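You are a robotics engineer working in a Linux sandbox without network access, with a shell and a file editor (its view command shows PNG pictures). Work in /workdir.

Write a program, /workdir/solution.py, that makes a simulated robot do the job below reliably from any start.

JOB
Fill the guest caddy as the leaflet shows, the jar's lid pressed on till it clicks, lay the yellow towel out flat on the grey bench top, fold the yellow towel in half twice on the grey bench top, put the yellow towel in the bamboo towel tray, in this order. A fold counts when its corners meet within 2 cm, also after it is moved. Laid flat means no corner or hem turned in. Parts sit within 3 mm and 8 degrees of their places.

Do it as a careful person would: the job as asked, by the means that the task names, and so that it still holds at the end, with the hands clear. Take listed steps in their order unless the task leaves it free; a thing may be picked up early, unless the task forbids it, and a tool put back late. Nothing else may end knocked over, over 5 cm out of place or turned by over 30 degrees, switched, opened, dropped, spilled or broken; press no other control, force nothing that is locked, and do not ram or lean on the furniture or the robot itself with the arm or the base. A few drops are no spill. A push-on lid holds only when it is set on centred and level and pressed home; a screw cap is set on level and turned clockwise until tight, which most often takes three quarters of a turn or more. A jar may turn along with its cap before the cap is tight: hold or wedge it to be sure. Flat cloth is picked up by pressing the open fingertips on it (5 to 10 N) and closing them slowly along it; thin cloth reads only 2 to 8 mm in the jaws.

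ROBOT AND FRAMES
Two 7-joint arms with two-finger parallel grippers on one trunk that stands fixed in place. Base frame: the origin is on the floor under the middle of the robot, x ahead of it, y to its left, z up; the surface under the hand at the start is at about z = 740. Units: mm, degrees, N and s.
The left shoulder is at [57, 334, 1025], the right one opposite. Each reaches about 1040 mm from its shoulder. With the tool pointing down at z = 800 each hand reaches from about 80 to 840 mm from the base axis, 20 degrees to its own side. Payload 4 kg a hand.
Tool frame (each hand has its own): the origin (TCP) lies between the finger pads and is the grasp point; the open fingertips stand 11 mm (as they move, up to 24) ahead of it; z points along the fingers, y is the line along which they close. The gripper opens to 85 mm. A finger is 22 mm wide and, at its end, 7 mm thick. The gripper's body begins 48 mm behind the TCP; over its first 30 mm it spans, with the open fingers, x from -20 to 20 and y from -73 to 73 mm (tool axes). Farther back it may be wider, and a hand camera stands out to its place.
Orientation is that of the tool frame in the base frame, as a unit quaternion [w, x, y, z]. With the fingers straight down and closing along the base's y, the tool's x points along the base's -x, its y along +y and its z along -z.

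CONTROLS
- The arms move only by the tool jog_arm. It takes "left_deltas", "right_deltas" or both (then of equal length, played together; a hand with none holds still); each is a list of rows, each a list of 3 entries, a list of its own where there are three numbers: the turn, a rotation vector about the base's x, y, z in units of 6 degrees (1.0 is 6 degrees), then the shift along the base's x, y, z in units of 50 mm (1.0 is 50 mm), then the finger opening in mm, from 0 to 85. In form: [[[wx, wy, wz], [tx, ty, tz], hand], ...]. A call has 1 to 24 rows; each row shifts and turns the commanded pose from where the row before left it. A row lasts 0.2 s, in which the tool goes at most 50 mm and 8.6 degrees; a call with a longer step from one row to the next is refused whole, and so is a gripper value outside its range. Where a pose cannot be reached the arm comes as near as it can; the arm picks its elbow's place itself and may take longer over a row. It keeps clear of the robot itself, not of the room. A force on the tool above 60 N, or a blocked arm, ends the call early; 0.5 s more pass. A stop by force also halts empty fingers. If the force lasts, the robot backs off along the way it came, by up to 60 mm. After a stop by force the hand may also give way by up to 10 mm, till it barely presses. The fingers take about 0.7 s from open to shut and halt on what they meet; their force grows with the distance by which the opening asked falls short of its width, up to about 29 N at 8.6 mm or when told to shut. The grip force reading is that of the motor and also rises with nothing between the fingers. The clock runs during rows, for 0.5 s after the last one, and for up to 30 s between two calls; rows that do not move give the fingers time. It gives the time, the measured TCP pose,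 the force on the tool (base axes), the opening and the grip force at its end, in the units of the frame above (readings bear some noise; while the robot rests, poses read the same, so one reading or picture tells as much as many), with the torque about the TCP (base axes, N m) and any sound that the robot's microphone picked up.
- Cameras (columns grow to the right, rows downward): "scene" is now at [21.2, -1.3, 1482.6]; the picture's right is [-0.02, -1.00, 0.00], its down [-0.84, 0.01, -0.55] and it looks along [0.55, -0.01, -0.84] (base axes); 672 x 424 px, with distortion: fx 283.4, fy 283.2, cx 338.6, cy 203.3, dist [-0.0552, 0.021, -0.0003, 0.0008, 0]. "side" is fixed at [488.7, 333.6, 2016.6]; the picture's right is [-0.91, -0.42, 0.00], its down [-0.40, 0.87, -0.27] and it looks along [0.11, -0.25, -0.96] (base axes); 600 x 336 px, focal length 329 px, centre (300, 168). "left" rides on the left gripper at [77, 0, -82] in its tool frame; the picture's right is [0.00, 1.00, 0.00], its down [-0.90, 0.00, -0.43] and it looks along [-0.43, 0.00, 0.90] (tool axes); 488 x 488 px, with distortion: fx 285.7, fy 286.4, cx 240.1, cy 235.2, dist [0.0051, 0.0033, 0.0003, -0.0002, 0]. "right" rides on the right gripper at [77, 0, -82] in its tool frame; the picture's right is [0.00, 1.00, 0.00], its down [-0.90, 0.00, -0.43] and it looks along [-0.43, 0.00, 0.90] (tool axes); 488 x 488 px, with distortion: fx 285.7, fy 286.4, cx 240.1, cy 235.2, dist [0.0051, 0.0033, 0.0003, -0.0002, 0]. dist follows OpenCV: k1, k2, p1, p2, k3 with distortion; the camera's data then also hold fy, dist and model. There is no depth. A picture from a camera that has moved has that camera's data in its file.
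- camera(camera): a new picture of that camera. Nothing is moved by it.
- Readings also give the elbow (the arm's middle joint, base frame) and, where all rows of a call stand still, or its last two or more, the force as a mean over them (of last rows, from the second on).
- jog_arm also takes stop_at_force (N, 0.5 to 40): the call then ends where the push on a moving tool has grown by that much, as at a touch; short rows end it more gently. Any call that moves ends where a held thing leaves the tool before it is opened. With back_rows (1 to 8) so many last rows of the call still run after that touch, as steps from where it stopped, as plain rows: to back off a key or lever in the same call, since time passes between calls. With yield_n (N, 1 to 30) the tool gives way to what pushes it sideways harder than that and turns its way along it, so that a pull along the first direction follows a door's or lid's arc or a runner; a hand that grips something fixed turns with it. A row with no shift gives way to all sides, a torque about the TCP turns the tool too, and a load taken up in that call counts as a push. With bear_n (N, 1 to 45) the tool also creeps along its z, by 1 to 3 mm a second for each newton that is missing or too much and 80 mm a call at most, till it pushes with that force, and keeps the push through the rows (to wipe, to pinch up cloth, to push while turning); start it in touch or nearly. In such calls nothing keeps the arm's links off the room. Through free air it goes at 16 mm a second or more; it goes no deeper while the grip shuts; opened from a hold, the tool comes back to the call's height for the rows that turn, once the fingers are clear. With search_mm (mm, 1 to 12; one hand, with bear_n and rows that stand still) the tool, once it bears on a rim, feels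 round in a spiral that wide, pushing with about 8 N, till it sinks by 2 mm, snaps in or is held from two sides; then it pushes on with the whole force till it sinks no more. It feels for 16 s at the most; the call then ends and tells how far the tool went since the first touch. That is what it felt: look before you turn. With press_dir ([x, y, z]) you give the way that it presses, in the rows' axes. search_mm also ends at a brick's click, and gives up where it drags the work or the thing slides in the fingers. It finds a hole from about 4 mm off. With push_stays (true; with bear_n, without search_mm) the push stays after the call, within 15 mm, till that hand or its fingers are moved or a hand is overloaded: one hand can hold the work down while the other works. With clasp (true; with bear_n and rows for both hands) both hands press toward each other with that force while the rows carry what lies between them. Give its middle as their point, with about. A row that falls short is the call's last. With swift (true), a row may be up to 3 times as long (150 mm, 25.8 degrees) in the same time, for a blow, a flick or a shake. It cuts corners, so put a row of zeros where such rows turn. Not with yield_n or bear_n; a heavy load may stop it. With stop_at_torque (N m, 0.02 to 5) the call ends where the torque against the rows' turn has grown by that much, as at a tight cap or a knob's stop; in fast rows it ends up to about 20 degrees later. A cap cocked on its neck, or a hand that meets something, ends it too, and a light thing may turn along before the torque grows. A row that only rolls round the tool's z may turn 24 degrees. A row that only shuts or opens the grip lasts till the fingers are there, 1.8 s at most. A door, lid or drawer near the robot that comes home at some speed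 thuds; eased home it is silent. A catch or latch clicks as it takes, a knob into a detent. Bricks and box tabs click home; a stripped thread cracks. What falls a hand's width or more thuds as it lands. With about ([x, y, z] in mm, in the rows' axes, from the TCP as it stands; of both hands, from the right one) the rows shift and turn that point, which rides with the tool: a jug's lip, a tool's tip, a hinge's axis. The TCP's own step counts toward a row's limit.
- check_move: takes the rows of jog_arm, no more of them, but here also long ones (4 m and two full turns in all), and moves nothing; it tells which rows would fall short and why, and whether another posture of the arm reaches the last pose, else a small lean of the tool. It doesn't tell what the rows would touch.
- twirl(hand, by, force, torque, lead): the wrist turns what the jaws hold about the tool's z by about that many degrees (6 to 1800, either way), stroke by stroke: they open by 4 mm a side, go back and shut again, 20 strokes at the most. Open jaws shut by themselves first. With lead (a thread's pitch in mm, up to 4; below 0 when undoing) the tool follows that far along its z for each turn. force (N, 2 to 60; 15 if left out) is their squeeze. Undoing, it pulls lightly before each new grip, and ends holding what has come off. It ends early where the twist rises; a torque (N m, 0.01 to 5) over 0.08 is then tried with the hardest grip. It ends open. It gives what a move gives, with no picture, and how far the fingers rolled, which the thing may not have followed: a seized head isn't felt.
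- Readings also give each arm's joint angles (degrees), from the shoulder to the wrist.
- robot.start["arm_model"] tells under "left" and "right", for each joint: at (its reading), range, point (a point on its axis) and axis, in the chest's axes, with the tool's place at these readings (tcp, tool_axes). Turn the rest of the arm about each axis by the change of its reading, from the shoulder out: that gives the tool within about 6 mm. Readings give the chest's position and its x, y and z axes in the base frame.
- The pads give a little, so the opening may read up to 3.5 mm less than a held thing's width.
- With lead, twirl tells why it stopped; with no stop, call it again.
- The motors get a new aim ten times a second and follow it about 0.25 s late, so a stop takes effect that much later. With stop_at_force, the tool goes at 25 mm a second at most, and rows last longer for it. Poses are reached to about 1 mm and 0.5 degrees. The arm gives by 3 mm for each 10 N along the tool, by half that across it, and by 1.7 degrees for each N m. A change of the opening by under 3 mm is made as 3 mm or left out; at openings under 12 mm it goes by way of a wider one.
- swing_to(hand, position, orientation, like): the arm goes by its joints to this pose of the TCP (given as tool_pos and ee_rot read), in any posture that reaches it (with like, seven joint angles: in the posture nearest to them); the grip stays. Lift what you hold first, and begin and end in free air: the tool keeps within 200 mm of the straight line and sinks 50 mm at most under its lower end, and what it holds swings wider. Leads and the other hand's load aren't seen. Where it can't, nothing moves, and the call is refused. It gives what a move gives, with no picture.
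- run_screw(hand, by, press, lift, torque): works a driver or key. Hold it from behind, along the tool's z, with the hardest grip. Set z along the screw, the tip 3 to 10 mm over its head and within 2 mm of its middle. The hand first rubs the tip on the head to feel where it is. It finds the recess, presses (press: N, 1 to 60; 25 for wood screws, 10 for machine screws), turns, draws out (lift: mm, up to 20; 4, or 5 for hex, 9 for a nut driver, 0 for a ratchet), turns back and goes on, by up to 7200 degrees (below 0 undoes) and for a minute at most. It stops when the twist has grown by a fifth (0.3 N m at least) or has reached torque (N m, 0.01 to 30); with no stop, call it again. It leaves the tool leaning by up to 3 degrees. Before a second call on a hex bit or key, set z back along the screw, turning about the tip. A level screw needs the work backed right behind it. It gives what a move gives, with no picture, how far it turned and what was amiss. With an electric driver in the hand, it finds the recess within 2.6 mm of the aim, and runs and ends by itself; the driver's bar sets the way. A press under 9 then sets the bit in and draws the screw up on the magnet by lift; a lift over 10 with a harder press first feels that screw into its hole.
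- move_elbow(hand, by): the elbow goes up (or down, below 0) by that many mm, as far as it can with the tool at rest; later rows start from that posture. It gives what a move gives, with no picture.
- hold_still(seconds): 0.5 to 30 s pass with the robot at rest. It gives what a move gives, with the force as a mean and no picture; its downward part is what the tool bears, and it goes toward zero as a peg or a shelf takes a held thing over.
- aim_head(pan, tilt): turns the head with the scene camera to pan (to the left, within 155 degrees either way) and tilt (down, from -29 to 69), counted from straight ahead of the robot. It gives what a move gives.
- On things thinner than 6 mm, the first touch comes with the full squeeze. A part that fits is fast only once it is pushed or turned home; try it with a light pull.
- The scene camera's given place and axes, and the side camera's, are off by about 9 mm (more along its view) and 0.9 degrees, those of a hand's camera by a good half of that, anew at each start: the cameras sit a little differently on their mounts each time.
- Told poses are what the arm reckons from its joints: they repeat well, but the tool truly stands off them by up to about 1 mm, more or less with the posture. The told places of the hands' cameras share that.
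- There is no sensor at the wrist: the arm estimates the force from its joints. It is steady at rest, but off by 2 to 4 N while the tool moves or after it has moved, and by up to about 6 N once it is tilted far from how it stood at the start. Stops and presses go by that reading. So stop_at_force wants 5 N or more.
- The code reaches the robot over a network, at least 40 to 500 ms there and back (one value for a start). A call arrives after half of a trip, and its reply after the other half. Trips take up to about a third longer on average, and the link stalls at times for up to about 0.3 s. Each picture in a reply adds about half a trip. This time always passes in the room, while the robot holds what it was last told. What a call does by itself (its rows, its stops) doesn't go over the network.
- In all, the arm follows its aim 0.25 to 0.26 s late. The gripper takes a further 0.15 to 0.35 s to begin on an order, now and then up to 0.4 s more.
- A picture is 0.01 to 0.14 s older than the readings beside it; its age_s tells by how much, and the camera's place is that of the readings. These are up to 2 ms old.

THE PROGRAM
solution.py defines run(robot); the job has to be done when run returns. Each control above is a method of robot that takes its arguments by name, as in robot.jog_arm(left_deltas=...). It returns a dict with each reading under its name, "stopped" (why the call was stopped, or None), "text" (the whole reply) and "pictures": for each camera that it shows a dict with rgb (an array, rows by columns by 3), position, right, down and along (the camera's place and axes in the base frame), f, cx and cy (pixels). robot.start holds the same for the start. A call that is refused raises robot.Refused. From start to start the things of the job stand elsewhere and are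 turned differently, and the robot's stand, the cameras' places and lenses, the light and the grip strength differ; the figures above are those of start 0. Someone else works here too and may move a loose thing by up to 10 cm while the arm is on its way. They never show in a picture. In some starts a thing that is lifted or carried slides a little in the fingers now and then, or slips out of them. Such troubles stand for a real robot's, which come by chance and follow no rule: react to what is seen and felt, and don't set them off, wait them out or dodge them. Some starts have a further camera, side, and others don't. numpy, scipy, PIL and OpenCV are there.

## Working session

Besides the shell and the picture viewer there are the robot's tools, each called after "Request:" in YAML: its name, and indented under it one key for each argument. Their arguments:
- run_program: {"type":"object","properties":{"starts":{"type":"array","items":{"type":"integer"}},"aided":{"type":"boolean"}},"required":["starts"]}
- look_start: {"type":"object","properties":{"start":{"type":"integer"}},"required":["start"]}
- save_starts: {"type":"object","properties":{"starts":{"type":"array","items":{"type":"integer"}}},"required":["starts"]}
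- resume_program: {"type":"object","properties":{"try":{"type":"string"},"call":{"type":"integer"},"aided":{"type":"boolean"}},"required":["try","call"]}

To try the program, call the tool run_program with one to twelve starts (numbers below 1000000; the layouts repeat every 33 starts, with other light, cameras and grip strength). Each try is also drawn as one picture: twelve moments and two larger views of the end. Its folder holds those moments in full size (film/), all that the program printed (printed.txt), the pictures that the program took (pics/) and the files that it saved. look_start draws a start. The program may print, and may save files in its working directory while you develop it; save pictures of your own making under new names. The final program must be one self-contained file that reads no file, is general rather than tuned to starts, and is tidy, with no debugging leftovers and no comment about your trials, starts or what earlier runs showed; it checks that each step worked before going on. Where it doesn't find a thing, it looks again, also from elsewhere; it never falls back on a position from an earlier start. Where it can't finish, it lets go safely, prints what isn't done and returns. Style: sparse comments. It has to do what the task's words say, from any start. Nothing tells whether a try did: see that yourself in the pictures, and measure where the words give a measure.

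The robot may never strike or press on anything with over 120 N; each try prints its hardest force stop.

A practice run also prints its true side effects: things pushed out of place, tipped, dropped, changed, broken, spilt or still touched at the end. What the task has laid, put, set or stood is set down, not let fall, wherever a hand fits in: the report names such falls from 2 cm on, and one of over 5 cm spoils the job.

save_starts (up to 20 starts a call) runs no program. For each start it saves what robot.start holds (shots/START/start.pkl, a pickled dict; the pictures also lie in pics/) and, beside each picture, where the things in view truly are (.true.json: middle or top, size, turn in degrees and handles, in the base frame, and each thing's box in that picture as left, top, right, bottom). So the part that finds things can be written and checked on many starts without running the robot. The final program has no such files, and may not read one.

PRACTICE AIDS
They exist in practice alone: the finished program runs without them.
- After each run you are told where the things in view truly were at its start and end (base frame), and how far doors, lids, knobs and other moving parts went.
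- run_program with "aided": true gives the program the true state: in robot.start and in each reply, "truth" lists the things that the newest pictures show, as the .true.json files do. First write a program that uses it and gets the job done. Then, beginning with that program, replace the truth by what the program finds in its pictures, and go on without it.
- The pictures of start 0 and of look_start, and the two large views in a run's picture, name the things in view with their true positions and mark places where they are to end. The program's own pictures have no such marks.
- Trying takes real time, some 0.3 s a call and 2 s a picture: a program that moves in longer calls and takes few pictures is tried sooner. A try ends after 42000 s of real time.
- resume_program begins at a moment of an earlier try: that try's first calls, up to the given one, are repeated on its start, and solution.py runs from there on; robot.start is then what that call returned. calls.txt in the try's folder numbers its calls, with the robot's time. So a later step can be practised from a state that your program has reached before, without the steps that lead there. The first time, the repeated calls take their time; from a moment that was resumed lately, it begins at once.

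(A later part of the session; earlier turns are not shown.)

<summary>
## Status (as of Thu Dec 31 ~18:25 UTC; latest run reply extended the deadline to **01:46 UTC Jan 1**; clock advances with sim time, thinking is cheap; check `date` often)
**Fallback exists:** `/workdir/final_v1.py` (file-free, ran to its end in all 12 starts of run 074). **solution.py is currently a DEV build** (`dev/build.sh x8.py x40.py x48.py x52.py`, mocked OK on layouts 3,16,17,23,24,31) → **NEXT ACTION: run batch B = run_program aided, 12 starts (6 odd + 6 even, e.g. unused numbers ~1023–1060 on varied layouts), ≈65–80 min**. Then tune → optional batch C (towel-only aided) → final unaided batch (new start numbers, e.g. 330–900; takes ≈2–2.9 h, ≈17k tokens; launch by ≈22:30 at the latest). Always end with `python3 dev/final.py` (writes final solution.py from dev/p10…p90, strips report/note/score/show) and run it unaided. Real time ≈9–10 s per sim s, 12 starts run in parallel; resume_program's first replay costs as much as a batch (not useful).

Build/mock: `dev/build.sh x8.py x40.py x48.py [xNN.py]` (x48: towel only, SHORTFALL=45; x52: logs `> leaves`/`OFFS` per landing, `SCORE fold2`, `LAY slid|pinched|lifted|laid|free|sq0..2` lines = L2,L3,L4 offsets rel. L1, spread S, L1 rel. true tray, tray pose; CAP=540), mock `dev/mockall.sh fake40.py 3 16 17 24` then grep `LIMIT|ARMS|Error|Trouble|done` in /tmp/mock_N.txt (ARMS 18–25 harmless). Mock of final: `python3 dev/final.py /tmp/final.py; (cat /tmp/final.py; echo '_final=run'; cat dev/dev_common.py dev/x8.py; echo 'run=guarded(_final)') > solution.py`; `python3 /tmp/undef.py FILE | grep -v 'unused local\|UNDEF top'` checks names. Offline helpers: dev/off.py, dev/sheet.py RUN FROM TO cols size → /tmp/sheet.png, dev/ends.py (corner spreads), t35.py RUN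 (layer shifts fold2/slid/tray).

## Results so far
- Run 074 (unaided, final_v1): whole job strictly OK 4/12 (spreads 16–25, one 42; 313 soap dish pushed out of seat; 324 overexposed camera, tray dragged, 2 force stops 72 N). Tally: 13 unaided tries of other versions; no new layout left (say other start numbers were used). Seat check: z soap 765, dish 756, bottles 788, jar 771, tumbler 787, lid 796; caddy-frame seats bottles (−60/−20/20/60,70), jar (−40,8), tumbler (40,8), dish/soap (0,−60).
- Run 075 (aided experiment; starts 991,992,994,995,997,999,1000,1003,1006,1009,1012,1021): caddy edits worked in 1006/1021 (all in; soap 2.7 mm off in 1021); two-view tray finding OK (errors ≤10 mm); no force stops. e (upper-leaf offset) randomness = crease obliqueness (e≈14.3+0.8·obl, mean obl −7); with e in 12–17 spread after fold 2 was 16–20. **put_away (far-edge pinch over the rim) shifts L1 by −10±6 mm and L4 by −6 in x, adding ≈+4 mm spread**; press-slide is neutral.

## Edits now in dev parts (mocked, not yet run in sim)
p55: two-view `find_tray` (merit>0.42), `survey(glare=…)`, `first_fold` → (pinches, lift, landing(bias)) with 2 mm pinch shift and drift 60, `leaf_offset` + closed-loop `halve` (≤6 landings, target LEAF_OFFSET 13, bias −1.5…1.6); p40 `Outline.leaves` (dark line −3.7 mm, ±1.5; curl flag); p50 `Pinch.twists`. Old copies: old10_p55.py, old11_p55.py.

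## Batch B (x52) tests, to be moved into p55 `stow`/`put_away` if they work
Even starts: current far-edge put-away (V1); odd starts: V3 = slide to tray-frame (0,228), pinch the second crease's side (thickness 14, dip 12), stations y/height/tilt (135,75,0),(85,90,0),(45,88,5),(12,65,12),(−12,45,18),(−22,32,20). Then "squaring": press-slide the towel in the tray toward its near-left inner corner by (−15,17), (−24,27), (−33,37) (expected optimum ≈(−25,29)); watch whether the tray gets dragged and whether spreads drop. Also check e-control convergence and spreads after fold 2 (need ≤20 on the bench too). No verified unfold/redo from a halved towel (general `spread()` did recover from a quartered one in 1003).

```bash
cd /workdir; ls; wc -l solution.py; tail -150 solution.py
```

```text
__pycache__
dev
final_v1.py
pics
runs
shots
solution.py
start0
toy
v
2336 solution.py
import os, pickle, builtins, traceback
_LOG = open('log.txt', 'w', buffering=1) if 'runs' in os.getcwd() else None
def print(*a, **k): builtins.print(*a, **k, file=_LOG)
START = int(os.environ.get('N') or (os.getcwd().split('start')[-1].split('_')[0] if 'start' in os.getcwd() else 0))
def resumed(robot):
    if 'arm_model' not in robot.start:
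        first = pickle.load(open(f'/workdir/shots/{START % 33}/start.pkl', 'rb'))
        robot.start = {**first, **robot.start, 'resumed': True}
    import glob, json
    for f in glob.glob(f'/workdir/shots/{START % 33}/pics/*.true.json'):
        for t in json.load(open(f))['things']: TRUTH[t['name']] = t
def guarded(f):
    def run(robot):
        resumed(robot)
        try: f(robot)
        except Exception:
            print(traceback.format_exc()); builtins.print(traceback.format_exc()[-200:])
    return run
_call = Rig.call
TRUTH = {}
import time as _time
_T0 = _time.time(); print('wall clock', _T0)
def _predict(h, rows):
    p, q, big = h.pose, h.joints, 0
    for w, t, g in rows:
        p = Pose(p.p + 50 * np.array(t), turn(w, 6) @ p.R)
        n = h.chain.settle(q, p, 6)[0]; big = max(big, np.abs(n - q).max()); q = n
    return q, big
def _logged(self, control, **a):
    pred = {h: _predict(h, a[h.name + '_deltas']) for h in self.hands if h.name + '_deltas' in a}
    r = _call(self, control, **a)
    for h, (q, big) in pred.items():
        if not r['stopped'] and np.abs(q - h.joints).max() > 6: print('   ELBOW?', h.name, 'predicted', q.round(), 'step', round(big, 1))
    self.n = getattr(self, 'n', 0) + 1
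    for t in r.get('truth', []): TRUTH[t['name']] = t
    if control == 'camera':
        t = TRUTH.get('yellow towel')
        print(f'#{self.n} camera', a['camera'], (str(t['own_corners']).replace('.0',''), t['lies_open'], t['top_z']) if t and SHOW_TOWEL else '')
    else:
        hs = [h for h in self.hands if h.name + '_deltas' in a or a.get('hand') == h.name] or self.hands
        o = {k: v for k, v in a.items() if k not in ('left_deltas', 'right_deltas', 'position', 'orientation', 'like', 'hand')}
        extra = {k: v for k, v in r.items() if not k.startswith(('left_', 'right_', 'chest', 'head', 'truth', 'pictures', 'text', 'time_s', 'stopped')) and 'joints allow' not in k}
        print(f'#{self.n} {control[:5]} t={r["time_s"]} w={_time.time()-_T0:.0f}', o or '', *[f'{h.name[0]} {h.pose.p} j{np.round(h.joints).astype(int)} F{h.force} o{h.opening}' for h in hs], (r['stopped'] or '')[:110], extra or '')
    if r.get('time_s', 0) > CAP: raise RuntimeError('time cap')
    return r
CAP = 1e9
Rig.call = _logged
SHOW_TOWEL = False
def truth_bench(robot):
    for t in robot.start.get('truth', []): TRUTH[t['name']] = t
    b = TRUTH['grey bench top']['top']
    return Bench(b[0] - 390, b[1] + 570, 740.0)
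def note(view, o):
    if o is None: return print('   no outline')
    print('   outline area %.0f' % o.area, 'blind %.2f' % o.blind.mean(), *['%s a%d s%d/%d' % (c.p.round(), c.angle, norm(c.sides[0]), norm(c.sides[1])) for c in o.corners])

NAMES={'green bottle':'green shampoo bottle','yellow bottle':'yellow conditioner bottle','blue bottle':'blue shower gel bottle','pink bottle':'pink body milk bottle','jar':'cotton pad jar','tumbler':'white tumbler','soap dish':'guest soap dish','soap':'lavender soap bar','lid':'wooden jar lid','caddy':'walnut guest caddy','towel tray':'bamboo towel tray'}
def report(what, *a):
    a=list(a)
    if a and isinstance(a[0],Shape):
        sh,s=a[:2]; t=TRUTH.get(NAMES[sh.name],{}); c=s.pose.apply(sh.size*Z/2)
        a[:2]=[sh.name,c,'yaw %.1f'%s.pose.yaw if sh.period else '','q %.2f %.2f %.2f'%tuple(s[1:]),'err',c-vec(t.get('centre',t.get('top',[0,0,0]))),'tilt',t.get('tilt'),'|']
    print('  >',what,*a)
DROPS={}
def inject(w):
    if START not in DROPS: return
    name,frac=DROPS[START]; ins=w.insert; done=[]
    def insert(part,transfer,held):
        if part.name==name and not done:
            done.append(1); h=w.hand; seat=spun(w.seat(part),transfer.spin_to); goal=w.lifted(seat@held.inverse(),seat); a=h.pose
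            n=int(a.steps_to(goal,30,7))+2
            w.rig.play({h:[(a.blend(goal,(i+1)/n),0 if i+3<frac*n else transfer.grip.width+12) for i in range(min(n,int(frac*n)+2))]}); h.set_grip(0); print('INJECTED drop')
            raise Trouble('dropped')
        ins(part,transfer,held)
    w.insert=insert
def caddy_score():
    c=TRUTH[NAMES['caddy']]; cp=standing(*c['centre'][:2],740,c['yaw']); out=[]
    for part in PARTS:
        t=TRUTH[NAMES[part.name]]; d=cp.inverse().apply(t['centre'])-part.middle(SEATS[part][0])
        dy=wrap(t['yaw']-c['yaw'],180) if part.period else 0
        if norm(d[:2])>2.2 or abs(d[2])>1.6 or t['tilt']>3 or abs(dy)>4: out.append((part.name,d.round(1),t['tilt'],dy))
    print('SCORE caddy t',RIG[0].state['time_s'],out or 'all in')
RIG=[]
def do_caddy(robot):
    rig=Rig(robot); RIG.append(rig); b=TRUTH['grey bench top']['top']; print('true bench',b[0]-390,b[1]+570,vars(rig.bench)); rig.leave_walls()
    w=CaddyWork(rig); inject(w)
    try: w.fill()
    except Trouble as e: print('GAVE UP',e)
    rig.picture('left'); caddy_score(); return w
@guarded
def run(robot): do_caddy(robot)
CAP=560
SHOW_TOWEL=True
def score(tag):
    t=TRUTH['yellow towel']; d=np.array(t['own_corners'],float)[:,:2]
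    print('SCORE',tag,'t',RIG[0].state['time_s'],'open',t['lies_open'],'top',t['top_z'],'spread %.0f'%max(norm(a-b) for a in d for b in d),'pairs',sorted(round(norm(a-b)) for a,b in itertools.combinations(d,2))[:2],np.array(t['own_corners']).astype(int).tolist())
def show(tag,q): report(tag,q.points.round().astype(int).tolist(),q.sides.round(),round(min(q.gap,999))); score(tag)
def towel_only(robot):
    rig=Rig(robot); RIG.append(rig); rig.leave_walls(); w=CaddyWork(rig); persist(w.calibrate,3); return w
@guarded
def run(robot):
    w=do_caddy(robot) if FULL(START) else towel_only(robot)
    t=TowelWork(w.rig,w.caddy); persist(t.prepare,2); t.stow(persist(t.fold,4,t.let_go))
FULL=lambda s: True
CAP=1000
FULL=lambda s: False
CAP=400
SHORTFALL=45
MOCK='V' in os.environ
IX=[0,3,2,1]
def corners(): return np.array(TRUTH['yellow towel']['own_corners'],float)
_score=score
def score(tag):
    if tag=='landed' and not MOCK:
        f=corners()[IX]; ac=unit((f[0]-f[3])*[1,1,0]); A=np.array([[ac[1],-ac[0],0],ac,Z]); l,r=A@(f[1]-f[0]),A@(f[2]-f[3])
        print('OFFS L %+.1f %+.1f %+.1f R %+.1f %+.1f %+.1f'%(*l,*r),'yaw %.1f'%(heading(ac)-90-BERTH_YAW))
    else: _score(tag)
_halve=TowelWork.halve
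def halve(w,quad):
    if not MOCK: IX[:]=[int(np.linalg.norm(corners()[:,:2]-p,axis=1).argmin()) for p in quad.points]
    return _halve(w,quad)
TowelWork.halve=halve
def layers(w,tag,cam='scene'):
    if cam: w.rig.picture(cam)
    if MOCK: return
    c=corners()[IX]; t=TRUTH['bamboo towel tray']; tc=vec(t.get('centre',t.get('top'))); r=c[1:]-c[0]
    print('LAY',tag.ljust(7),' '.join('%+3.0f%+3.0f%+3.0f,'%tuple(p) for p in r),'S%2.0f'%max(norm((a-b)[:2]) for a in c for b in c),'L1',(c[0]-tc*[1,1,0]).astype(int),'top',TRUTH['yellow towel']['top_z'],'tray',tc[:2],t['yaw'])
def stow(w,quad):
    w.find_tray(); R=w.right; T=w.tray; side=START%2
    if side:
        start,goal=quad.points.mean(0),T.apply([0,228,0])[:2]
        w.slide(R,start,quad.yaw,[(start+t*(goal-start),quad.yaw+t*(T.yaw-quad.yaw)) for t in (.25,.5,.75,1)],16)
        quad=w.measure(goal,-60,230,12).quad(T.yaw); edge,back=quad.points[2:].mean(0),quad.yaw+90
        st=[(0,135,75,0),(0,85,90,0),(0,45,88,5),(0,12,65,12),(0,-12,45,18),(0,-22,32,20)]; pinch=Pinch(edge+25*flat(back),back,14,66,12); yaw=T.yaw+90
    else:
        quad=w.bring_to_tray(quad); edge,back=quad.points[::3].mean(0),quad.yaw+180
        st=[(x,0,h,0) for x,h in ((-170,100),(-97,115),(-42,112),(0,80),(35,50),(51,30))]; pinch=Pinch(edge+25*flat(back),back,12,66,11); yaw=T.yaw+180
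    show('slid',quad); layers(w,'slid',None)
    path=lambda _:[Spot(edge+50*flat(back),48,back),*[Spot(T.apply([x,y,0])[:2],h,yaw,t) for x,y,h,t in st]]
    w.pinch(path,{R:pinch}); layers(w,'pinched')
    w.carry(path,slice(3),step=15); layers(w,'lifted')
    w.carry(path,slice(3,None),step=12); layers(w,'laid')
    w.release(R); w.glance(R,T.p[:2],-40,300); layers(w,'free',None)
    at=vec(0,0)
    for k,to in enumerate(((-15,17),(-24,27),(-33,37))):
        w.slide(R,T.apply([*at,0])[:2],T.yaw,[(T.apply([*p,0])[:2],T.yaw) for p in np.linspace(at,to,3)[1:]],22); at=vec(*to)
        w.glance(R,T.apply([-60,50,0])[:2],-40,200); layers(w,'sq%d'%k,None)
    _score('tray')
TowelWork.stow=stow
CAP=540
```

Request:
run_program:
  starts: [1025,1026,1028,1031,1034,1037,1039,1040,1044,1047,1050,1053]
  aided: true

```text
start 1025: the program ran to its end; ended at 351 s after 127 calls; force stops 0; side effects: none; picture: runs/076_start1025/film.png
truly, at the start (base frame, mm): walnut guest caddy middle [603.0, 138.0, 753.0], turned -1.0 degrees; green shampoo bottle middle [726.0, 401.0, 786.0], turned -94.0 degrees; yellow conditioner bottle middle [732.0, 491.0, 786.0], turned -94.0 degrees; blue shower gel bottle middle [723.0, 357.0, 786.0], turned -94.0 degrees; pink body milk bottle middle [729.0, 446.0, 786.0], turned -94.0 degrees; cotton pad jar middle [661.0, 476.0, 769.0], turned -94.0 degrees; white tumbler middle [655.0, 381.0, 785.0], turned -94.0 degrees; guest soap dish middle [528.0, 473.0, 754.0], turned -94.0 degrees; lavender soap bar middle [594.0, 475.0, 758.0], turned -94.0 degrees; wooden jar lid middle [585.0, 386.0, 754.0], turned -94.0 degrees; yellow towel middle [726.0, -122.0, 761.0], its own corners [[673.0, -24.0, 748.0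], [654.0, -162.0, 756.0], [656.0, -275.0, 746.0], [750.0, -48.0, 758.0]], 26% lying open; grey bench top top [600.0, -10.0, 740.0], turned -90.0 degrees; bamboo towel tray top [630.0, -450.0, 746.0], turned -90.0 degrees
truly, at the end (base frame, mm): walnut guest caddy middle [603.0, 138.0, 753.0], turned -1.0 degrees; green shampoo bottle middle [726.0, 401.0, 786.0], turned -94.0 degrees; yellow conditioner bottle middle [732.0, 491.0, 786.0], turned -94.0 degrees; blue shower gel bottle middle [723.0, 357.0, 786.0], turned -94.0 degrees; pink body milk bottle middle [729.0, 446.0, 786.0], turned -94.0 degrees; cotton pad jar middle [661.0, 476.0, 769.0], turned -94.0 degrees; white tumbler middle [655.0, 381.0, 785.0], turned -94.0 degrees; guest soap dish middle [528.0, 473.0, 754.0], turned -94.0 degrees; lavender soap bar middle [594.0, 475.0, 758.0], turned -94.0 degrees; wooden jar lid middle [585.0, 386.0, 754.0], turned -94.0 degrees; yellow towel middle [624.0, -221.0, 751.0], its own corners [[541.0, -159.0, 743.0], [535.0, -160.0, 759.0], [531.0, -144.0, 752.0], [530.0, -147.0, 743.0]], 28% lying open; grey bench top top [600.0, -10.0, 740.0], turned -90.0 degrees; bamboo towel tray top [630.0, -450.0, 746.0], turned -90.0 degrees; bamboo towel tray middle [630.0, -450.0, 754.0], turned -90.0 degrees; cream toiletries tray middle [623.0, 428.0, 746.0], turned -94.0 degrees
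^^^
  File "solution.py", line 477, in move
    raise Trouble(self.stopped)
<run_path>.Trouble: stopped in row 3 (right hand): the held thing left the tool; the commanded pose is now the measured one

start 1026: the program ran to its end; ended at 380 s after 152 calls; force stops 0; side effects: none; picture: runs/076_start1026/film.png
truly, at the start (base frame, mm): walnut guest caddy middle [503.0, 121.0, 753.0], turned -66.0 degrees; green shampoo bottle middle [734.0, 358.0, 786.0], turned -88.0 degrees; yellow conditioner bottle middle [731.0, 448.0, 786.0], turned -88.0 degrees; blue shower gel bottle middle [735.0, 313.0, 786.0], turned -88.0 degrees; pink body milk bottle middle [732.0, 403.0, 786.0], turned -88.0 degrees; cotton pad jar middle [673.0, 402.0, 769.0], turned -17.0 degrees; white tumbler middle [665.0, 331.0, 785.0], turned -88.0 degrees; guest soap dish middle [529.0, 410.0, 754.0], turned -88.0 degrees; lavender soap bar middle [595.0, 419.0, 758.0], turned -88.0 degrees; wooden jar lid middle [595.0, 329.0, 754.0], turned -88.0 degrees; yellow towel middle [712.0, -177.0, 762.0], its own corners [[684.0, -70.0, 744.0], [633.0, -192.0, 748.0], [611.0, -315.0, 744.0], [739.0, -98.0, 785.0]], 26% lying open; grey bench top top [600.0, -60.0, 740.0], turned -90.0 degrees; bamboo towel tray top [630.0, -500.0, 746.0], turned -90.0 degrees; cream toiletries tray middle [628.0, 375.0, 746.0], turned -88.0 degrees
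truly, at the end (base frame, mm): walnut guest caddy middle [503.0, 121.0, 753.0], turned -66.0 degrees; green shampoo bottle middle [734.0, 358.0, 786.0], turned -88.0 degrees; yellow conditioner bottle middle [731.0, 448.0, 786.0], turned -88.0 degrees; blue shower gel bottle middle [735.0, 313.0, 786.0], turned -88.0 degrees; pink body milk bottle middle [732.0, 403.0, 786.0], turned -88.0 degrees; cotton pad jar middle [673.0, 402.0, 769.0], turned -17.0 degrees; white tumbler middle [665.0, 331.0, 785.0], turned -88.0 degrees; guest soap dish middle [529.0, 410.0, 754.0], turned -88.0 degrees; lavender soap bar middle [595.0, 419.0, 758.0], turned -88.0 degrees; wooden jar lid middle [595.0, 329.0, 754.0], turned -88.0 degrees; yellow towel middle [613.0, -472.0, 757.0], its own corners [[526.0, -408.0, 749.0], [520.0, -414.0, 767.0], [523.0, -401.0, 758.0], [525.0, -401.0, 752.0]], 26% lying open; grey bench top top [600.0, -60.0, 740.0], turned -90.0 degrees; bamboo towel tray top [628.0, -497.0, 746.0], turned -90.0 degrees; bamboo towel tray middle [628.0, -497.0, 754.0], turned -90.0 degrees; cream toiletries tray middle [628.0, 375.0, 746.0], turned -88.0 degrees

start 1028: the program ran to its end; ended at 393 s after 165 calls; force stops 0; side effects: none; picture: runs/076_start1028/film.png
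truly, at the start (base frame, mm): walnut guest caddy middle [529.0, 145.0, 753.0], turned -112.0 degrees; green shampoo bottle middle [725.0, 400.0, 786.0], turned -90.0 degrees; yellow conditioner bottle middle [725.0, 490.0, 786.0], turned -90.0 degrees; blue shower gel bottle middle [725.0, 355.0, 786.0], turned -90.0 degrees; pink body milk bottle middle [725.0, 445.0, 786.0], turned -90.0 degrees; cotton pad jar middle [669.0, 443.0, 769.0], turned 75.0 degrees; white tumbler middle [655.0, 375.0, 785.0], turned -90.0 degrees; guest soap dish middle [522.0, 458.0, 754.0], turned -90.0 degrees; lavender soap bar middle [588.0, 465.0, 758.0], turned -90.0 degrees; wooden jar lid middle [585.0, 375.0, 754.0], turned -90.0 degrees; yellow towel middle [615.0, -117.0, 763.0], its own corners [[594.0, 1.0, 743.0], [533.0, -116.0, 754.0], [491.0, -220.0, 746.0], [659.0, -27.0, 766.0]], 26% lying open; grey bench top top [600.0, -10.0, 740.0], turned -90.0 degrees; bamboo towel tray top [630.0, -450.0, 746.0], turned -90.0 degrees; cream toiletries tray middle [620.0, 420.0, 746.0], turned -90.0 degrees; guest caddy leaflet middle [886.0, 204.0, 873.0], turned -91.0 degrees
truly, at the end (base frame, mm): walnut guest caddy middle [529.0, 145.0, 753.0], turned -112.0 degrees; green shampoo bottle middle [725.0, 400.0, 786.0], turned -90.0 degrees; yellow conditioner bottle middle [725.0, 490.0, 786.0], turned -90.0 degrees; blue shower gel bottle middle [725.0, 355.0, 786.0], turned -90.0 degrees; pink body milk bottle middle [725.0, 445.0, 786.0], turned -90.0 degrees; cotton pad jar middle [669.0, 443.0, 769.0], turned 75.0 degrees; white tumbler middle [655.0, 375.0, 785.0], turned -90.0 degrees; guest soap dish middle [522.0, 458.0, 754.0], turned -90.0 degrees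; lavender soap bar middle [588.0, 465.0, 758.0], turned -90.0 degrees; wooden jar lid middle [585.0, 375.0, 754.0], turned -90.0 degrees; yellow towel middle [601.0, -420.0, 758.0], its own corners [[509.0, -362.0, 749.0], [509.0, -358.0, 774.0], [518.0, -354.0, 755.0], [514.0, -354.0, 749.0]], 25% lying open; grey bench top top [600.0, -10.0, 740.0], turned -90.0 degrees; bamboo towel tray top [630.0, -450.0, 746.0], turned -90.0 degrees; bamboo towel tray middle [630.0, -450.0, 754.0], turned -90.0 degrees; cream toiletries tray middle [620.0, 420.0, 746.0], turned -90.0 degrees

start 1031: the program ran to its end; ended at 541 s after 197 calls; force stops 0; side effects: guest towel is still touched; picture: runs/076_start1031/film.png
truly, at the start (base frame, mm): walnut guest caddy middle [597.0, 161.0, 753.0], turned 23.0 degrees; green shampoo bottle middle [735.0, 401.0, 786.0], turned -91.0 degrees; yellow conditioner bottle middle [736.0, 491.0, 786.0], turned -91.0 degrees; blue shower gel bottle middle [734.0, 356.0, 786.0], turned -91.0 degrees; pink body milk bottle middle [736.0, 446.0, 786.0], turned -91.0 degrees; cotton pad jar middle [666.0, 472.0, 769.0], turned -91.0 degrees; white tumbler middle [665.0, 377.0, 785.0], turned -91.0 degrees; guest soap dish middle [533.0, 462.0, 754.0], turned -91.0 degrees; lavender soap bar middle [599.0, 468.0, 758.0], turned -91.0 degrees; wooden jar lid middle [595.0, 378.0, 754.0], turned -91.0 degrees; yellow towel middle [628.0, -79.0, 761.0], its own corners [[611.0, 33.0, 746.0], [538.0, -79.0, 752.0], [510.0, -194.0, 746.0], [678.0, 8.0, 764.0]], 26% lying open; grey bench top top [600.0, -10.0, 740.0], turned -90.0 degrees; bamboo towel tray top [630.0, -450.0, 746.0], turned -90.0 degrees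; bamboo towel tray middle [630.0, -450.0, 754.0], turned -90.0 degrees
truly, at the end (base frame, mm): walnut guest caddy middle [597.0, 161.0, 753.0], turned 23.0 degrees; green shampoo bottle middle [735.0, 401.0, 786.0], turned -91.0 degrees; yellow conditioner bottle middle [736.0, 491.0, 786.0], turned -91.0 degrees; blue shower gel bottle middle [734.0, 356.0, 786.0], turned -91.0 degrees; pink body milk bottle middle [736.0, 446.0, 786.0], turned -91.0 degrees; cotton pad jar middle [666.0, 472.0, 769.0], turned -91.0 degrees; white tumbler middle [665.0, 377.0, 785.0], turned -91.0 degrees; guest soap dish middle [533.0, 462.0, 754.0], turned -91.0 degrees; lavender soap bar middle [599.0, 468.0, 758.0], turned -91.0 degrees; wooden jar lid middle [595.0, 378.0, 754.0], turned -91.0 degrees; yellow towel middle [624.0, -341.0, 797.0], its own corners [[534.0, -309.0, 743.0], [539.0, -291.0, 784.0], [519.0, -301.0, 756.0], [526.0, -301.0, 747.0]], 15% lying open; grey bench top top [600.0, -10.0, 740.0], turned -90.0 degrees; bamboo towel tray top [630.0, -450.0, 746.0], turned -90.0 degrees; bamboo towel tray middle [630.0, -450.0, 754.0], turned -90.0 degrees; cream toiletries tray middle [630.0, 422.0, 746.0], turned -91.0 degrees
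^^^^
  File "solution.py", line 2230, in _logged
    if r.get('time_s', 0) > CAP: raise RuntimeError('time cap')
                                 ^^^^^^^^^^^^^^^^^^^^^^^^^^^^^^
RuntimeError: time cap

start 1034: the program ran to its end; ended at 541 s after 199 calls; force stops 0; side effects: none; picture: runs/076_start1034/film.png
truly, at the start (base frame, mm): walnut guest caddy middle [614.0, 190.0, 753.0], turned -112.0 degrees; green shampoo bottle middle [730.0, 430.0, 786.0], turned -86.0 degrees; yellow conditioner bottle middle [723.0, 519.0, 786.0], turned -86.0 degrees; blue shower gel bottle middle [733.0, 385.0, 786.0], turned -86.0 degrees; pink body milk bottle middle [727.0, 475.0, 786.0], turned -86.0 degrees; cotton pad jar middle [655.0, 494.0, 769.0], turned -86.0 degrees; white tumbler middle [662.0, 399.0, 785.0], turned -86.0 degrees; guest soap dish middle [523.0, 472.0, 754.0], turned -86.0 degrees; lavender soap bar middle [588.0, 484.0, 758.0], turned -86.0 degrees; wooden jar lid middle [592.0, 394.0, 754.0], turned -86.0 degrees; yellow towel middle [622.0, -98.0, 762.0], its own corners [[636.0, 6.0, 743.0], [538.0, -87.0, 754.0], [489.0, -192.0, 744.0], [680.0, -18.0, 766.0]], 25% lying open; grey bench top top [600.0, -10.0, 740.0], turned -90.0 degrees; bamboo towel tray top [630.0, -450.0, 746.0], turned -90.0 degrees; cream toiletries tray middle [624.0, 442.0, 746.0], turned -86.0 degrees; guest caddy leaflet middle [890.0, 190.0, 873.0], turned -90.0 degrees
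truly, at the end (base frame, mm): walnut guest caddy middle [614.0, 190.0, 753.0], turned -112.0 degrees; green shampoo bottle middle [730.0, 430.0, 786.0], turned -86.0 degrees; yellow conditioner bottle middle [723.0, 519.0, 786.0], turned -86.0 degrees; blue shower gel bottle middle [733.0, 385.0, 786.0], turned -86.0 degrees; pink body milk bottle middle [727.0, 475.0, 786.0], turned -86.0 degrees; cotton pad jar middle [655.0, 494.0, 769.0], turned -86.0 degrees; white tumbler middle [662.0, 399.0, 785.0], turned -86.0 degrees; guest soap dish middle [523.0, 472.0, 754.0], turned -86.0 degrees; lavender soap bar middle [588.0, 484.0, 758.0], turned -86.0 degrees; wooden jar lid middle [592.0, 394.0, 754.0], turned -86.0 degrees; yellow towel middle [616.0, -435.0, 758.0], its own corners [[510.0, -380.0, 749.0], [521.0, -378.0, 769.0], [522.0, -364.0, 759.0], [523.0, -360.0, 751.0]], 28% lying open; grey bench top top [600.0, -10.0, 740.0], turned -90.0 degrees; bamboo towel tray top [630.0, -450.0, 746.0], turned -90.0 degrees; bamboo towel tray middle [630.0, -450.0, 754.0], turned -90.0 degrees; cream toiletries tray middle [624.0, 442.0, 746.0], turned -86.0 degrees
^^^^
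  File "solution.py", line 2230, in _logged
    if r.get('time_s', 0) > CAP: raise RuntimeError('time cap')
                                 ^^^^^^^^^^^^^^^^^^^^^^^^^^^^^^
RuntimeError: time cap

start 1037: the program ran to its end; ended at 456 s after 177 calls; force stops 0; side effects: none; picture: runs/076_start1037/film.png
truly, at the start (base frame, mm): walnut guest caddy middle [599.0, 170.0, 753.0], turned -137.0 degrees; green shampoo bottle middle [736.0, 419.0, 786.0], turned -89.0 degrees; yellow conditioner bottle middle [735.0, 509.0, 786.0], turned -89.0 degrees; blue shower gel bottle middle [736.0, 374.0, 786.0], turned -89.0 degrees; pink body milk bottle middle [735.0, 464.0, 786.0], turned -89.0 degrees; cotton pad jar middle [665.0, 488.0, 769.0], turned -89.0 degrees; white tumbler middle [666.0, 393.0, 785.0], turned -89.0 degrees; guest soap dish middle [532.0, 475.0, 754.0], turned -89.0 degrees; lavender soap bar middle [598.0, 483.0, 758.0], turned -89.0 degrees; wooden jar lid middle [596.0, 393.0, 754.0], turned -89.0 degrees; yellow towel middle [697.0, -124.0, 762.0], its own corners [[684.0, -14.0, 743.0], [605.0, -139.0, 777.0], [582.0, -240.0, 747.0], [763.0, -65.0, 760.0]], 25% lying open; grey bench top top [600.0, -10.0, 740.0], turned -90.0 degrees; bamboo towel tray top [630.0, -450.0, 746.0], turned -90.0 degrees; cream toiletries tray middle [631.0, 438.0, 746.0], turned -89.0 degrees; guest caddy leaflet middle [887.0, 212.0, 873.0], turned -90.0 degrees; bamboo towel tray middle [630.0, -450.0, 754.0], turned -90.0 degrees
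truly, at the end (base frame, mm): walnut guest caddy middle [599.0, 170.0, 753.0], turned -137.0 degrees; green shampoo bottle middle [736.0, 419.0, 786.0], turned -89.0 degrees; yellow conditioner bottle middle [735.0, 509.0, 786.0], turned -89.0 degrees; blue shower gel bottle middle [736.0, 374.0, 786.0], turned -89.0 degrees; pink body milk bottle middle [735.0, 464.0, 786.0], turned -89.0 degrees; cotton pad jar middle [665.0, 488.0, 769.0], turned -89.0 degrees; white tumbler middle [666.0, 393.0, 785.0], turned -89.0 degrees; guest soap dish middle [532.0, 475.0, 754.0], turned -89.0 degrees; lavender soap bar middle [598.0, 483.0, 758.0], turned -89.0 degrees; wooden jar lid middle [596.0, 393.0, 754.0], turned -89.0 degrees; yellow towel middle [605.0, -419.0, 759.0], its own corners [[521.0, -354.0, 749.0], [511.0, -362.0, 773.0], [506.0, -360.0, 758.0], [515.0, -350.0, 750.0]], 25% lying open; grey bench top top [600.0, -10.0, 740.0], turned -90.0 degrees; bamboo towel tray top [627.0, -446.0, 746.0], turned -90.0 degrees; bamboo towel tray middle [627.0, -446.0, 754.0], turned -90.0 degrees; cream toiletries tray middle [631.0, 438.0, 746.0], turned -89.0 degrees

start 1039: the program ran to its end; ended at 407 s after 158 calls; force stops 0; side effects: none; picture: runs/076_start1039/film.png
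truly, at the start (base frame, mm): walnut guest caddy middle [661.0, 36.0, 753.0], turned -7.0 degrees; green shampoo bottle middle [775.0, 300.0, 786.0], turned -90.0 degrees; yellow conditioner bottle middle [775.0, 390.0, 786.0], turned -90.0 degrees; blue shower gel bottle middle [775.0, 255.0, 786.0], turned -90.0 degrees; pink body milk bottle middle [775.0, 345.0, 786.0], turned -90.0 degrees; cotton pad jar middle [705.0, 370.0, 769.0], turned -90.0 degrees; white tumbler middle [705.0, 275.0, 785.0], turned -90.0 degrees; guest soap dish middle [572.0, 358.0, 754.0], turned -90.0 degrees; lavender soap bar middle [638.0, 365.0, 758.0], turned -90.0 degrees; wooden jar lid middle [635.0, 275.0, 754.0], turned -90.0 degrees; yellow towel middle [690.0, -209.0, 761.0], its own corners [[676.0, -97.0, 746.0], [591.0, -193.0, 759.0], [571.0, -324.0, 746.0], [766.0, -149.0, 763.0]], 26% lying open; grey bench top top [650.0, -110.0, 740.0], turned -90.0 degrees; bamboo towel tray top [680.0, -550.0, 746.0], turned -90.0 degrees; cream toiletries tray middle [670.0, 320.0, 746.0], turned -90.0 degrees
truly, at the end (base frame, mm): walnut guest caddy middle [661.0, 36.0, 753.0], turned -7.0 degrees; green shampoo bottle middle [775.0, 300.0, 786.0], turned -90.0 degrees; yellow conditioner bottle middle [775.0, 390.0, 786.0], turned -90.0 degrees; blue shower gel bottle middle [775.0, 255.0, 786.0], turned -90.0 degrees; pink body milk bottle middle [775.0, 345.0, 786.0], turned -90.0 degrees; cotton pad jar middle [705.0, 370.0, 769.0], turned -90.0 degrees; white tumbler middle [705.0, 275.0, 785.0], turned -90.0 degrees; guest soap dish middle [572.0, 358.0, 754.0], turned -90.0 degrees; lavender soap bar middle [638.0, 365.0, 758.0], turned -90.0 degrees; wooden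 jar lid middle [635.0, 275.0, 754.0], turned -90.0 degrees; yellow towel middle [653.0, -520.0, 759.0], its own corners [[577.0, -451.0, 749.0], [563.0, -455.0, 769.0], [585.0, -451.0, 760.0], [582.0, -451.0, 754.0]], 24% lying open; grey bench top top [650.0, -110.0, 740.0], turned -90.0 degrees; bamboo towel tray top [678.0, -548.0, 746.0], turned -90.0 degrees; bamboo towel tray middle [678.0, -548.0, 754.0], turned -90.0 degrees; cream toiletries tray middle [670.0, 320.0, 746.0], turned -90.0 degrees

start 1040: the program ran to its end; ended at 403 s after 160 calls; force stops 0; side effects: none; picture: runs/076_start1040/film.png
truly, at the start (base frame, mm): walnut guest caddy middle [551.0, 49.0, 753.0], turned 47.0 degrees; green shampoo bottle middle [725.0, 300.0, 786.0], turned -90.0 degrees; yellow conditioner bottle middle [725.0, 390.0, 786.0], turned -90.0 degrees; blue shower gel bottle middle [725.0, 255.0, 786.0], turned -90.0 degrees; pink body milk bottle middle [725.0, 345.0, 786.0], turned -90.0 degrees; cotton pad jar middle [653.0, 348.0, 769.0], turned 110.0 degrees; white tumbler middle [655.0, 275.0, 785.0], turned -90.0 degrees; guest soap dish middle [522.0, 358.0, 754.0], turned -90.0 degrees; lavender soap bar middle [588.0, 365.0, 758.0], turned -90.0 degrees; wooden jar lid middle [585.0, 275.0, 754.0], turned -90.0 degrees; yellow towel middle [618.0, -215.0, 763.0], its own corners [[589.0, -106.0, 745.0], [543.0, -225.0, 748.0], [525.0, -352.0, 748.0], [639.0, -129.0, 785.0]], 25% lying open; grey bench top top [600.0, -110.0, 740.0], turned -90.0 degrees; bamboo towel tray top [630.0, -550.0, 746.0], turned -90.0 degrees; cream toiletries tray middle [620.0, 320.0, 746.0], turned -90.0 degrees; guest caddy leaflet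 middle [886.0, 88.0, 873.0], turned -87.0 degrees
truly, at the end (base frame, mm): walnut guest caddy middle [551.0, 49.0, 753.0], turned 47.0 degrees; green shampoo bottle middle [725.0, 300.0, 786.0], turned -90.0 degrees; yellow conditioner bottle middle [725.0, 390.0, 786.0], turned -90.0 degrees; blue shower gel bottle middle [725.0, 255.0, 786.0], turned -90.0 degrees; pink body milk bottle middle [725.0, 345.0, 786.0], turned -90.0 degrees; cotton pad jar middle [653.0, 348.0, 769.0], turned 110.0 degrees; white tumbler middle [655.0, 275.0, 785.0], turned -90.0 degrees; guest soap dish middle [522.0, 358.0, 754.0], turned -90.0 degrees; lavender soap bar middle [588.0, 365.0, 758.0], turned -90.0 degrees; wooden jar lid middle [585.0, 275.0, 754.0], turned -90.0 degrees; yellow towel middle [605.0, -522.0, 757.0], its own corners [[517.0, -458.0, 749.0], [506.0, -464.0, 762.0], [517.0, -451.0, 761.0], [517.0, -451.0, 754.0]], 27% lying open; grey bench top top [600.0, -110.0, 740.0], turned -90.0 degrees; bamboo towel tray top [627.0, -547.0, 746.0], turned -90.0 degrees; bamboo towel tray middle [627.0, -547.0, 754.0], turned -90.0 degrees; cream toiletries tray middle [620.0, 320.0, 746.0], turned -90.0 degrees

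start 1044: the program ran to its end; ended at 387 s after 159 calls; force stops 0; side effects: none; picture: runs/076_start1044/film.png
truly, at the start (base frame, mm): walnut guest caddy middle [596.0, 176.0, 753.0], turned 21.0 degrees; green shampoo bottle middle [737.0, 404.0, 786.0], turned -90.0 degrees; yellow conditioner bottle middle [737.0, 494.0, 786.0], turned -90.0 degrees; blue shower gel bottle middle [736.0, 359.0, 786.0], turned -90.0 degrees; pink body milk bottle middle [737.0, 449.0, 786.0], turned -90.0 degrees; cotton pad jar middle [667.0, 474.0, 769.0], turned -90.0 degrees; white tumbler middle [666.0, 379.0, 785.0], turned -90.0 degrees; guest soap dish middle [534.0, 463.0, 754.0], turned -90.0 degrees; lavender soap bar middle [600.0, 470.0, 758.0], turned -90.0 degrees; wooden jar lid middle [596.0, 380.0, 754.0], turned -90.0 degrees; yellow towel middle [635.0, -93.0, 763.0], its own corners [[594.0, 7.0, 745.0], [560.0, -117.0, 746.0], [547.0, -231.0, 747.0], [657.0, -11.0, 796.0]], 26% lying open; grey bench top top [600.0, -10.0, 740.0], turned -90.0 degrees; bamboo towel tray top [630.0, -450.0, 746.0], turned -90.0 degrees; cream toiletries tray middle [632.0, 424.0, 746.0], turned -90.0 degrees; guest caddy leaflet middle [890.0, 190.0, 873.0], turned -90.0 degrees; bamboo towel tray middle [630.0, -450.0, 754.0], turned -90.0 degrees
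truly, at the end (base frame, mm): walnut guest caddy middle [596.0, 176.0, 753.0], turned 21.0 degrees; green shampoo bottle middle [737.0, 404.0, 786.0], turned -90.0 degrees; yellow conditioner bottle middle [737.0, 494.0, 786.0], turned -90.0 degrees; blue shower gel bottle middle [736.0, 359.0, 786.0], turned -90.0 degrees; pink body milk bottle middle [737.0, 449.0, 786.0], turned -90.0 degrees; cotton pad jar middle [667.0, 474.0, 769.0], turned -90.0 degrees; white tumbler middle [666.0, 379.0, 785.0], turned -90.0 degrees; guest soap dish middle [534.0, 463.0, 754.0], turned -90.0 degrees; lavender soap bar middle [600.0, 470.0, 758.0], turned -90.0 degrees; wooden jar lid middle [596.0, 380.0, 754.0], turned -90.0 degrees; yellow towel middle [609.0, -420.0, 757.0], its own corners [[529.0, -356.0, 749.0], [507.0, -364.0, 759.0], [522.0, -351.0, 761.0], [528.0, -351.0, 756.0]], 27% lying open; grey bench top top [600.0, -10.0, 740.0], turned -90.0 degrees; bamboo towel tray top [628.0, -447.0, 746.0], turned -90.0 degrees; bamboo towel tray middle [628.0, -447.0, 754.0], turned -90.0 degrees; cream toiletries tray middle [632.0, 424.0, 746.0], turned -90.0 degrees

start 1047: the program ran to its end; ended at 444 s after 161 calls; force stops 0; side effects: none; picture: runs/076_start1047/film.png
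truly, at the start (base frame, mm): walnut guest caddy middle [612.0, 196.0, 753.0], turned 156.0 degrees; green shampoo bottle middle [722.0, 460.0, 786.0], turned -94.0 degrees; yellow conditioner bottle middle [729.0, 549.0, 786.0], turned -94.0 degrees; blue shower gel bottle middle [719.0, 415.0, 786.0], turned -94.0 degrees; pink body milk bottle middle [725.0, 504.0, 786.0], turned -94.0 degrees; cotton pad jar middle [657.0, 534.0, 769.0], turned -94.0 degrees; white tumbler middle [651.0, 439.0, 785.0], turned -94.0 degrees; guest soap dish middle [524.0, 531.0, 754.0], turned -94.0 degrees; lavender soap bar middle [590.0, 534.0, 758.0], turned -94.0 degrees; wooden jar lid middle [581.0, 444.0, 754.0], turned -94.0 degrees; yellow towel middle [595.0, -55.0, 762.0], its own corners [[536.0, 37.0, 745.0], [525.0, -99.0, 756.0], [544.0, -215.0, 744.0], [601.0, 28.0, 771.0]], 26% lying open; grey bench top top [600.0, 40.0, 740.0], turned -90.0 degrees; bamboo towel tray top [630.0, -400.0, 746.0], turned -90.0 degrees; cream toiletries tray middle [619.0, 487.0, 746.0], turned -94.0 degrees; guest caddy leaflet middle [893.0, 298.0, 873.0], turned -91.0 degrees
truly, at the end (base frame, mm): walnut guest caddy middle [612.0, 196.0, 753.0], turned 156.0 degrees; green shampoo bottle middle [722.0, 460.0, 786.0], turned -94.0 degrees; yellow conditioner bottle middle [729.0, 549.0, 786.0], turned -94.0 degrees; blue shower gel bottle middle [719.0, 415.0, 786.0], turned -94.0 degrees; pink body milk bottle middle [725.0, 504.0, 786.0], turned -94.0 degrees; cotton pad jar middle [657.0, 534.0, 769.0], turned -94.0 degrees; white tumbler middle [651.0, 439.0, 785.0], turned -94.0 degrees; guest soap dish middle [524.0, 531.0, 754.0], turned -94.0 degrees; lavender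 soap bar middle [590.0, 534.0, 758.0], turned -94.0 degrees; wooden jar lid middle [581.0, 444.0, 754.0], turned -94.0 degrees; yellow towel middle [602.0, -369.0, 758.0], its own corners [[526.0, -302.0, 749.0], [523.0, -302.0, 764.0], [538.0, -302.0, 759.0], [531.0, -301.0, 754.0]], 24% lying open; grey bench top top [600.0, 40.0, 740.0], turned -90.0 degrees; bamboo towel tray top [629.0, -398.0, 746.0], turned -90.0 degrees; bamboo towel tray middle [629.0, -398.0, 754.0], turned -90.0 degrees; cream toiletries tray middle [619.0, 487.0, 746.0], turned -94.0 degrees

start 1050: the program ran to its end; ended at 419 s after 163 calls; force stops 0; side effects: none; picture: runs/076_start1050/film.png
truly, at the start (base frame, mm): walnut guest caddy middle [651.0, 117.0, 753.0], turned -7.0 degrees; green shampoo bottle middle [734.0, 369.0, 786.0], turned -86.0 degrees; yellow conditioner bottle middle [729.0, 459.0, 786.0], turned -86.0 degrees; blue shower gel bottle middle [737.0, 324.0, 786.0], turned -86.0 degrees; pink body milk bottle middle [732.0, 414.0, 786.0], turned -86.0 degrees; cotton pad jar middle [660.0, 434.0, 769.0], turned -86.0 degrees; white tumbler middle [666.0, 339.0, 785.0], turned -86.0 degrees; guest soap dish middle [528.0, 414.0, 754.0], turned -86.0 degrees; lavender soap bar middle [594.0, 425.0, 758.0], turned -86.0 degrees; wooden jar lid middle [596.0, 335.0, 754.0], turned -86.0 degrees; yellow towel middle [631.0, -152.0, 763.0], its own corners [[605.0, -42.0, 744.0], [553.0, -164.0, 752.0], [526.0, -274.0, 747.0], [659.0, -61.0, 781.0]], 26% lying open; grey bench top top [600.0, -60.0, 740.0], turned -90.0 degrees; bamboo towel tray top [630.0, -500.0, 746.0], turned -90.0 degrees; cream toiletries tray middle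 [628.0, 382.0, 746.0], turned -86.0 degrees; bamboo towel tray middle [630.0, -500.0, 754.0], turned -90.0 degrees; guest caddy leaflet middle [897.0, 181.0, 873.0], turned -91.0 degrees
truly, at the end (base frame, mm): walnut guest caddy middle [651.0, 117.0, 753.0], turned -7.0 degrees; green shampoo bottle middle [734.0, 369.0, 786.0], turned -86.0 degrees; yellow conditioner bottle middle [729.0, 459.0, 786.0], turned -86.0 degrees; blue shower gel bottle middle [737.0, 324.0, 786.0], turned -86.0 degrees; pink body milk bottle middle [732.0, 414.0, 786.0], turned -86.0 degrees; cotton pad jar middle [660.0, 434.0, 769.0], turned -86.0 degrees; white tumbler middle [666.0, 339.0, 785.0], turned -86.0 degrees; guest soap dish middle [528.0, 414.0, 754.0], turned -86.0 degrees; lavender soap bar middle [594.0, 425.0, 758.0], turned -86.0 degrees; wooden jar lid middle [596.0, 335.0, 754.0], turned -86.0 degrees; yellow towel middle [607.0, -467.0, 757.0], its own corners [[524.0, -402.0, 749.0], [507.0, -407.0, 763.0], [522.0, -395.0, 761.0], [524.0, -395.0, 755.0]], 27% lying open; grey bench top top [600.0, -60.0, 740.0], turned -90.0 degrees; bamboo towel tray top [624.0, -492.0, 746.0], turned -90.0 degrees; bamboo towel tray middle [624.0, -492.0, 754.0], turned -90.0 degrees; cream toiletries tray middle [628.0, 382.0, 746.0], turned -86.0 degrees

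start 1053: the program ran to its end; ended at 484 s after 167 calls; force stops 0; side effects: none; picture: runs/076_start1053/film.png
truly, at the start (base frame, mm): walnut guest caddy middle [524.0, 247.0, 753.0], turned -49.0 degrees; green shampoo bottle middle [725.0, 500.0, 786.0], turned -90.0 degrees; yellow conditioner bottle middle [725.0, 590.0, 786.0], turned -90.0 degrees; blue shower gel bottle middle [725.0, 455.0, 786.0], turned -90.0 degrees; pink body milk bottle middle [725.0, 545.0, 786.0], turned -90.0 degrees; cotton pad jar middle [658.0, 582.0, 769.0], turned -144.0 degrees; white tumbler middle [655.0, 475.0, 785.0], turned -90.0 degrees; guest soap dish middle [522.0, 558.0, 754.0], turned -90.0 degrees; lavender soap bar middle [588.0, 565.0, 758.0], turned -90.0 degrees; wooden jar lid middle [585.0, 475.0, 754.0], turned -90.0 degrees; yellow towel middle [623.0, -9.0, 761.0], its own corners [[597.0, 97.0, 745.0], [530.0, -27.0, 782.0], [521.0, -131.0, 745.0], [658.0, 84.0, 759.0]], 26% lying open; grey bench top top [600.0, 90.0, 740.0], turned -90.0 degrees; bamboo towel tray top [630.0, -350.0, 746.0], turned -90.0 degrees; cream toiletries tray middle [620.0, 520.0, 746.0], turned -90.0 degrees; bamboo towel tray middle [630.0, -350.0, 754.0], turned -90.0 degrees
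truly, at the end (base frame, mm): walnut guest caddy middle [524.0, 247.0, 753.0], turned -49.0 degrees; green shampoo bottle middle [725.0, 500.0, 786.0], turned -90.0 degrees; yellow conditioner bottle middle [725.0, 590.0, 786.0], turned -90.0 degrees; blue shower gel bottle middle [725.0, 455.0, 786.0], turned -90.0 degrees; pink body milk bottle middle [725.0, 545.0, 786.0], turned -90.0 degrees; cotton pad jar middle [658.0, 582.0, 769.0], turned -144.0 degrees; white tumbler middle [655.0, 475.0, 785.0], turned -90.0 degrees; guest soap dish middle [522.0, 558.0, 754.0], turned -90.0 degrees; lavender soap bar middle [588.0, 565.0, 758.0], turned -90.0 degrees; wooden jar lid middle [585.0, 475.0, 754.0], turned -90.0 degrees; yellow towel middle [599.0, -321.0, 758.0], its own corners [[511.0, -263.0, 749.0], [508.0, -266.0, 765.0], [512.0, -252.0, 762.0], [515.0, -252.0, 756.0]], 24% lying open; grey bench top top [600.0, 90.0, 740.0], turned -90.0 degrees; bamboo towel tray top [629.0, -348.0, 746.0], turned -90.0 degrees; bamboo towel tray middle [629.0, -348.0, 754.0], turned -90.0 degrees; cream toiletries tray middle [620.0, 520.0, 746.0], turned -90.0 degrees
```

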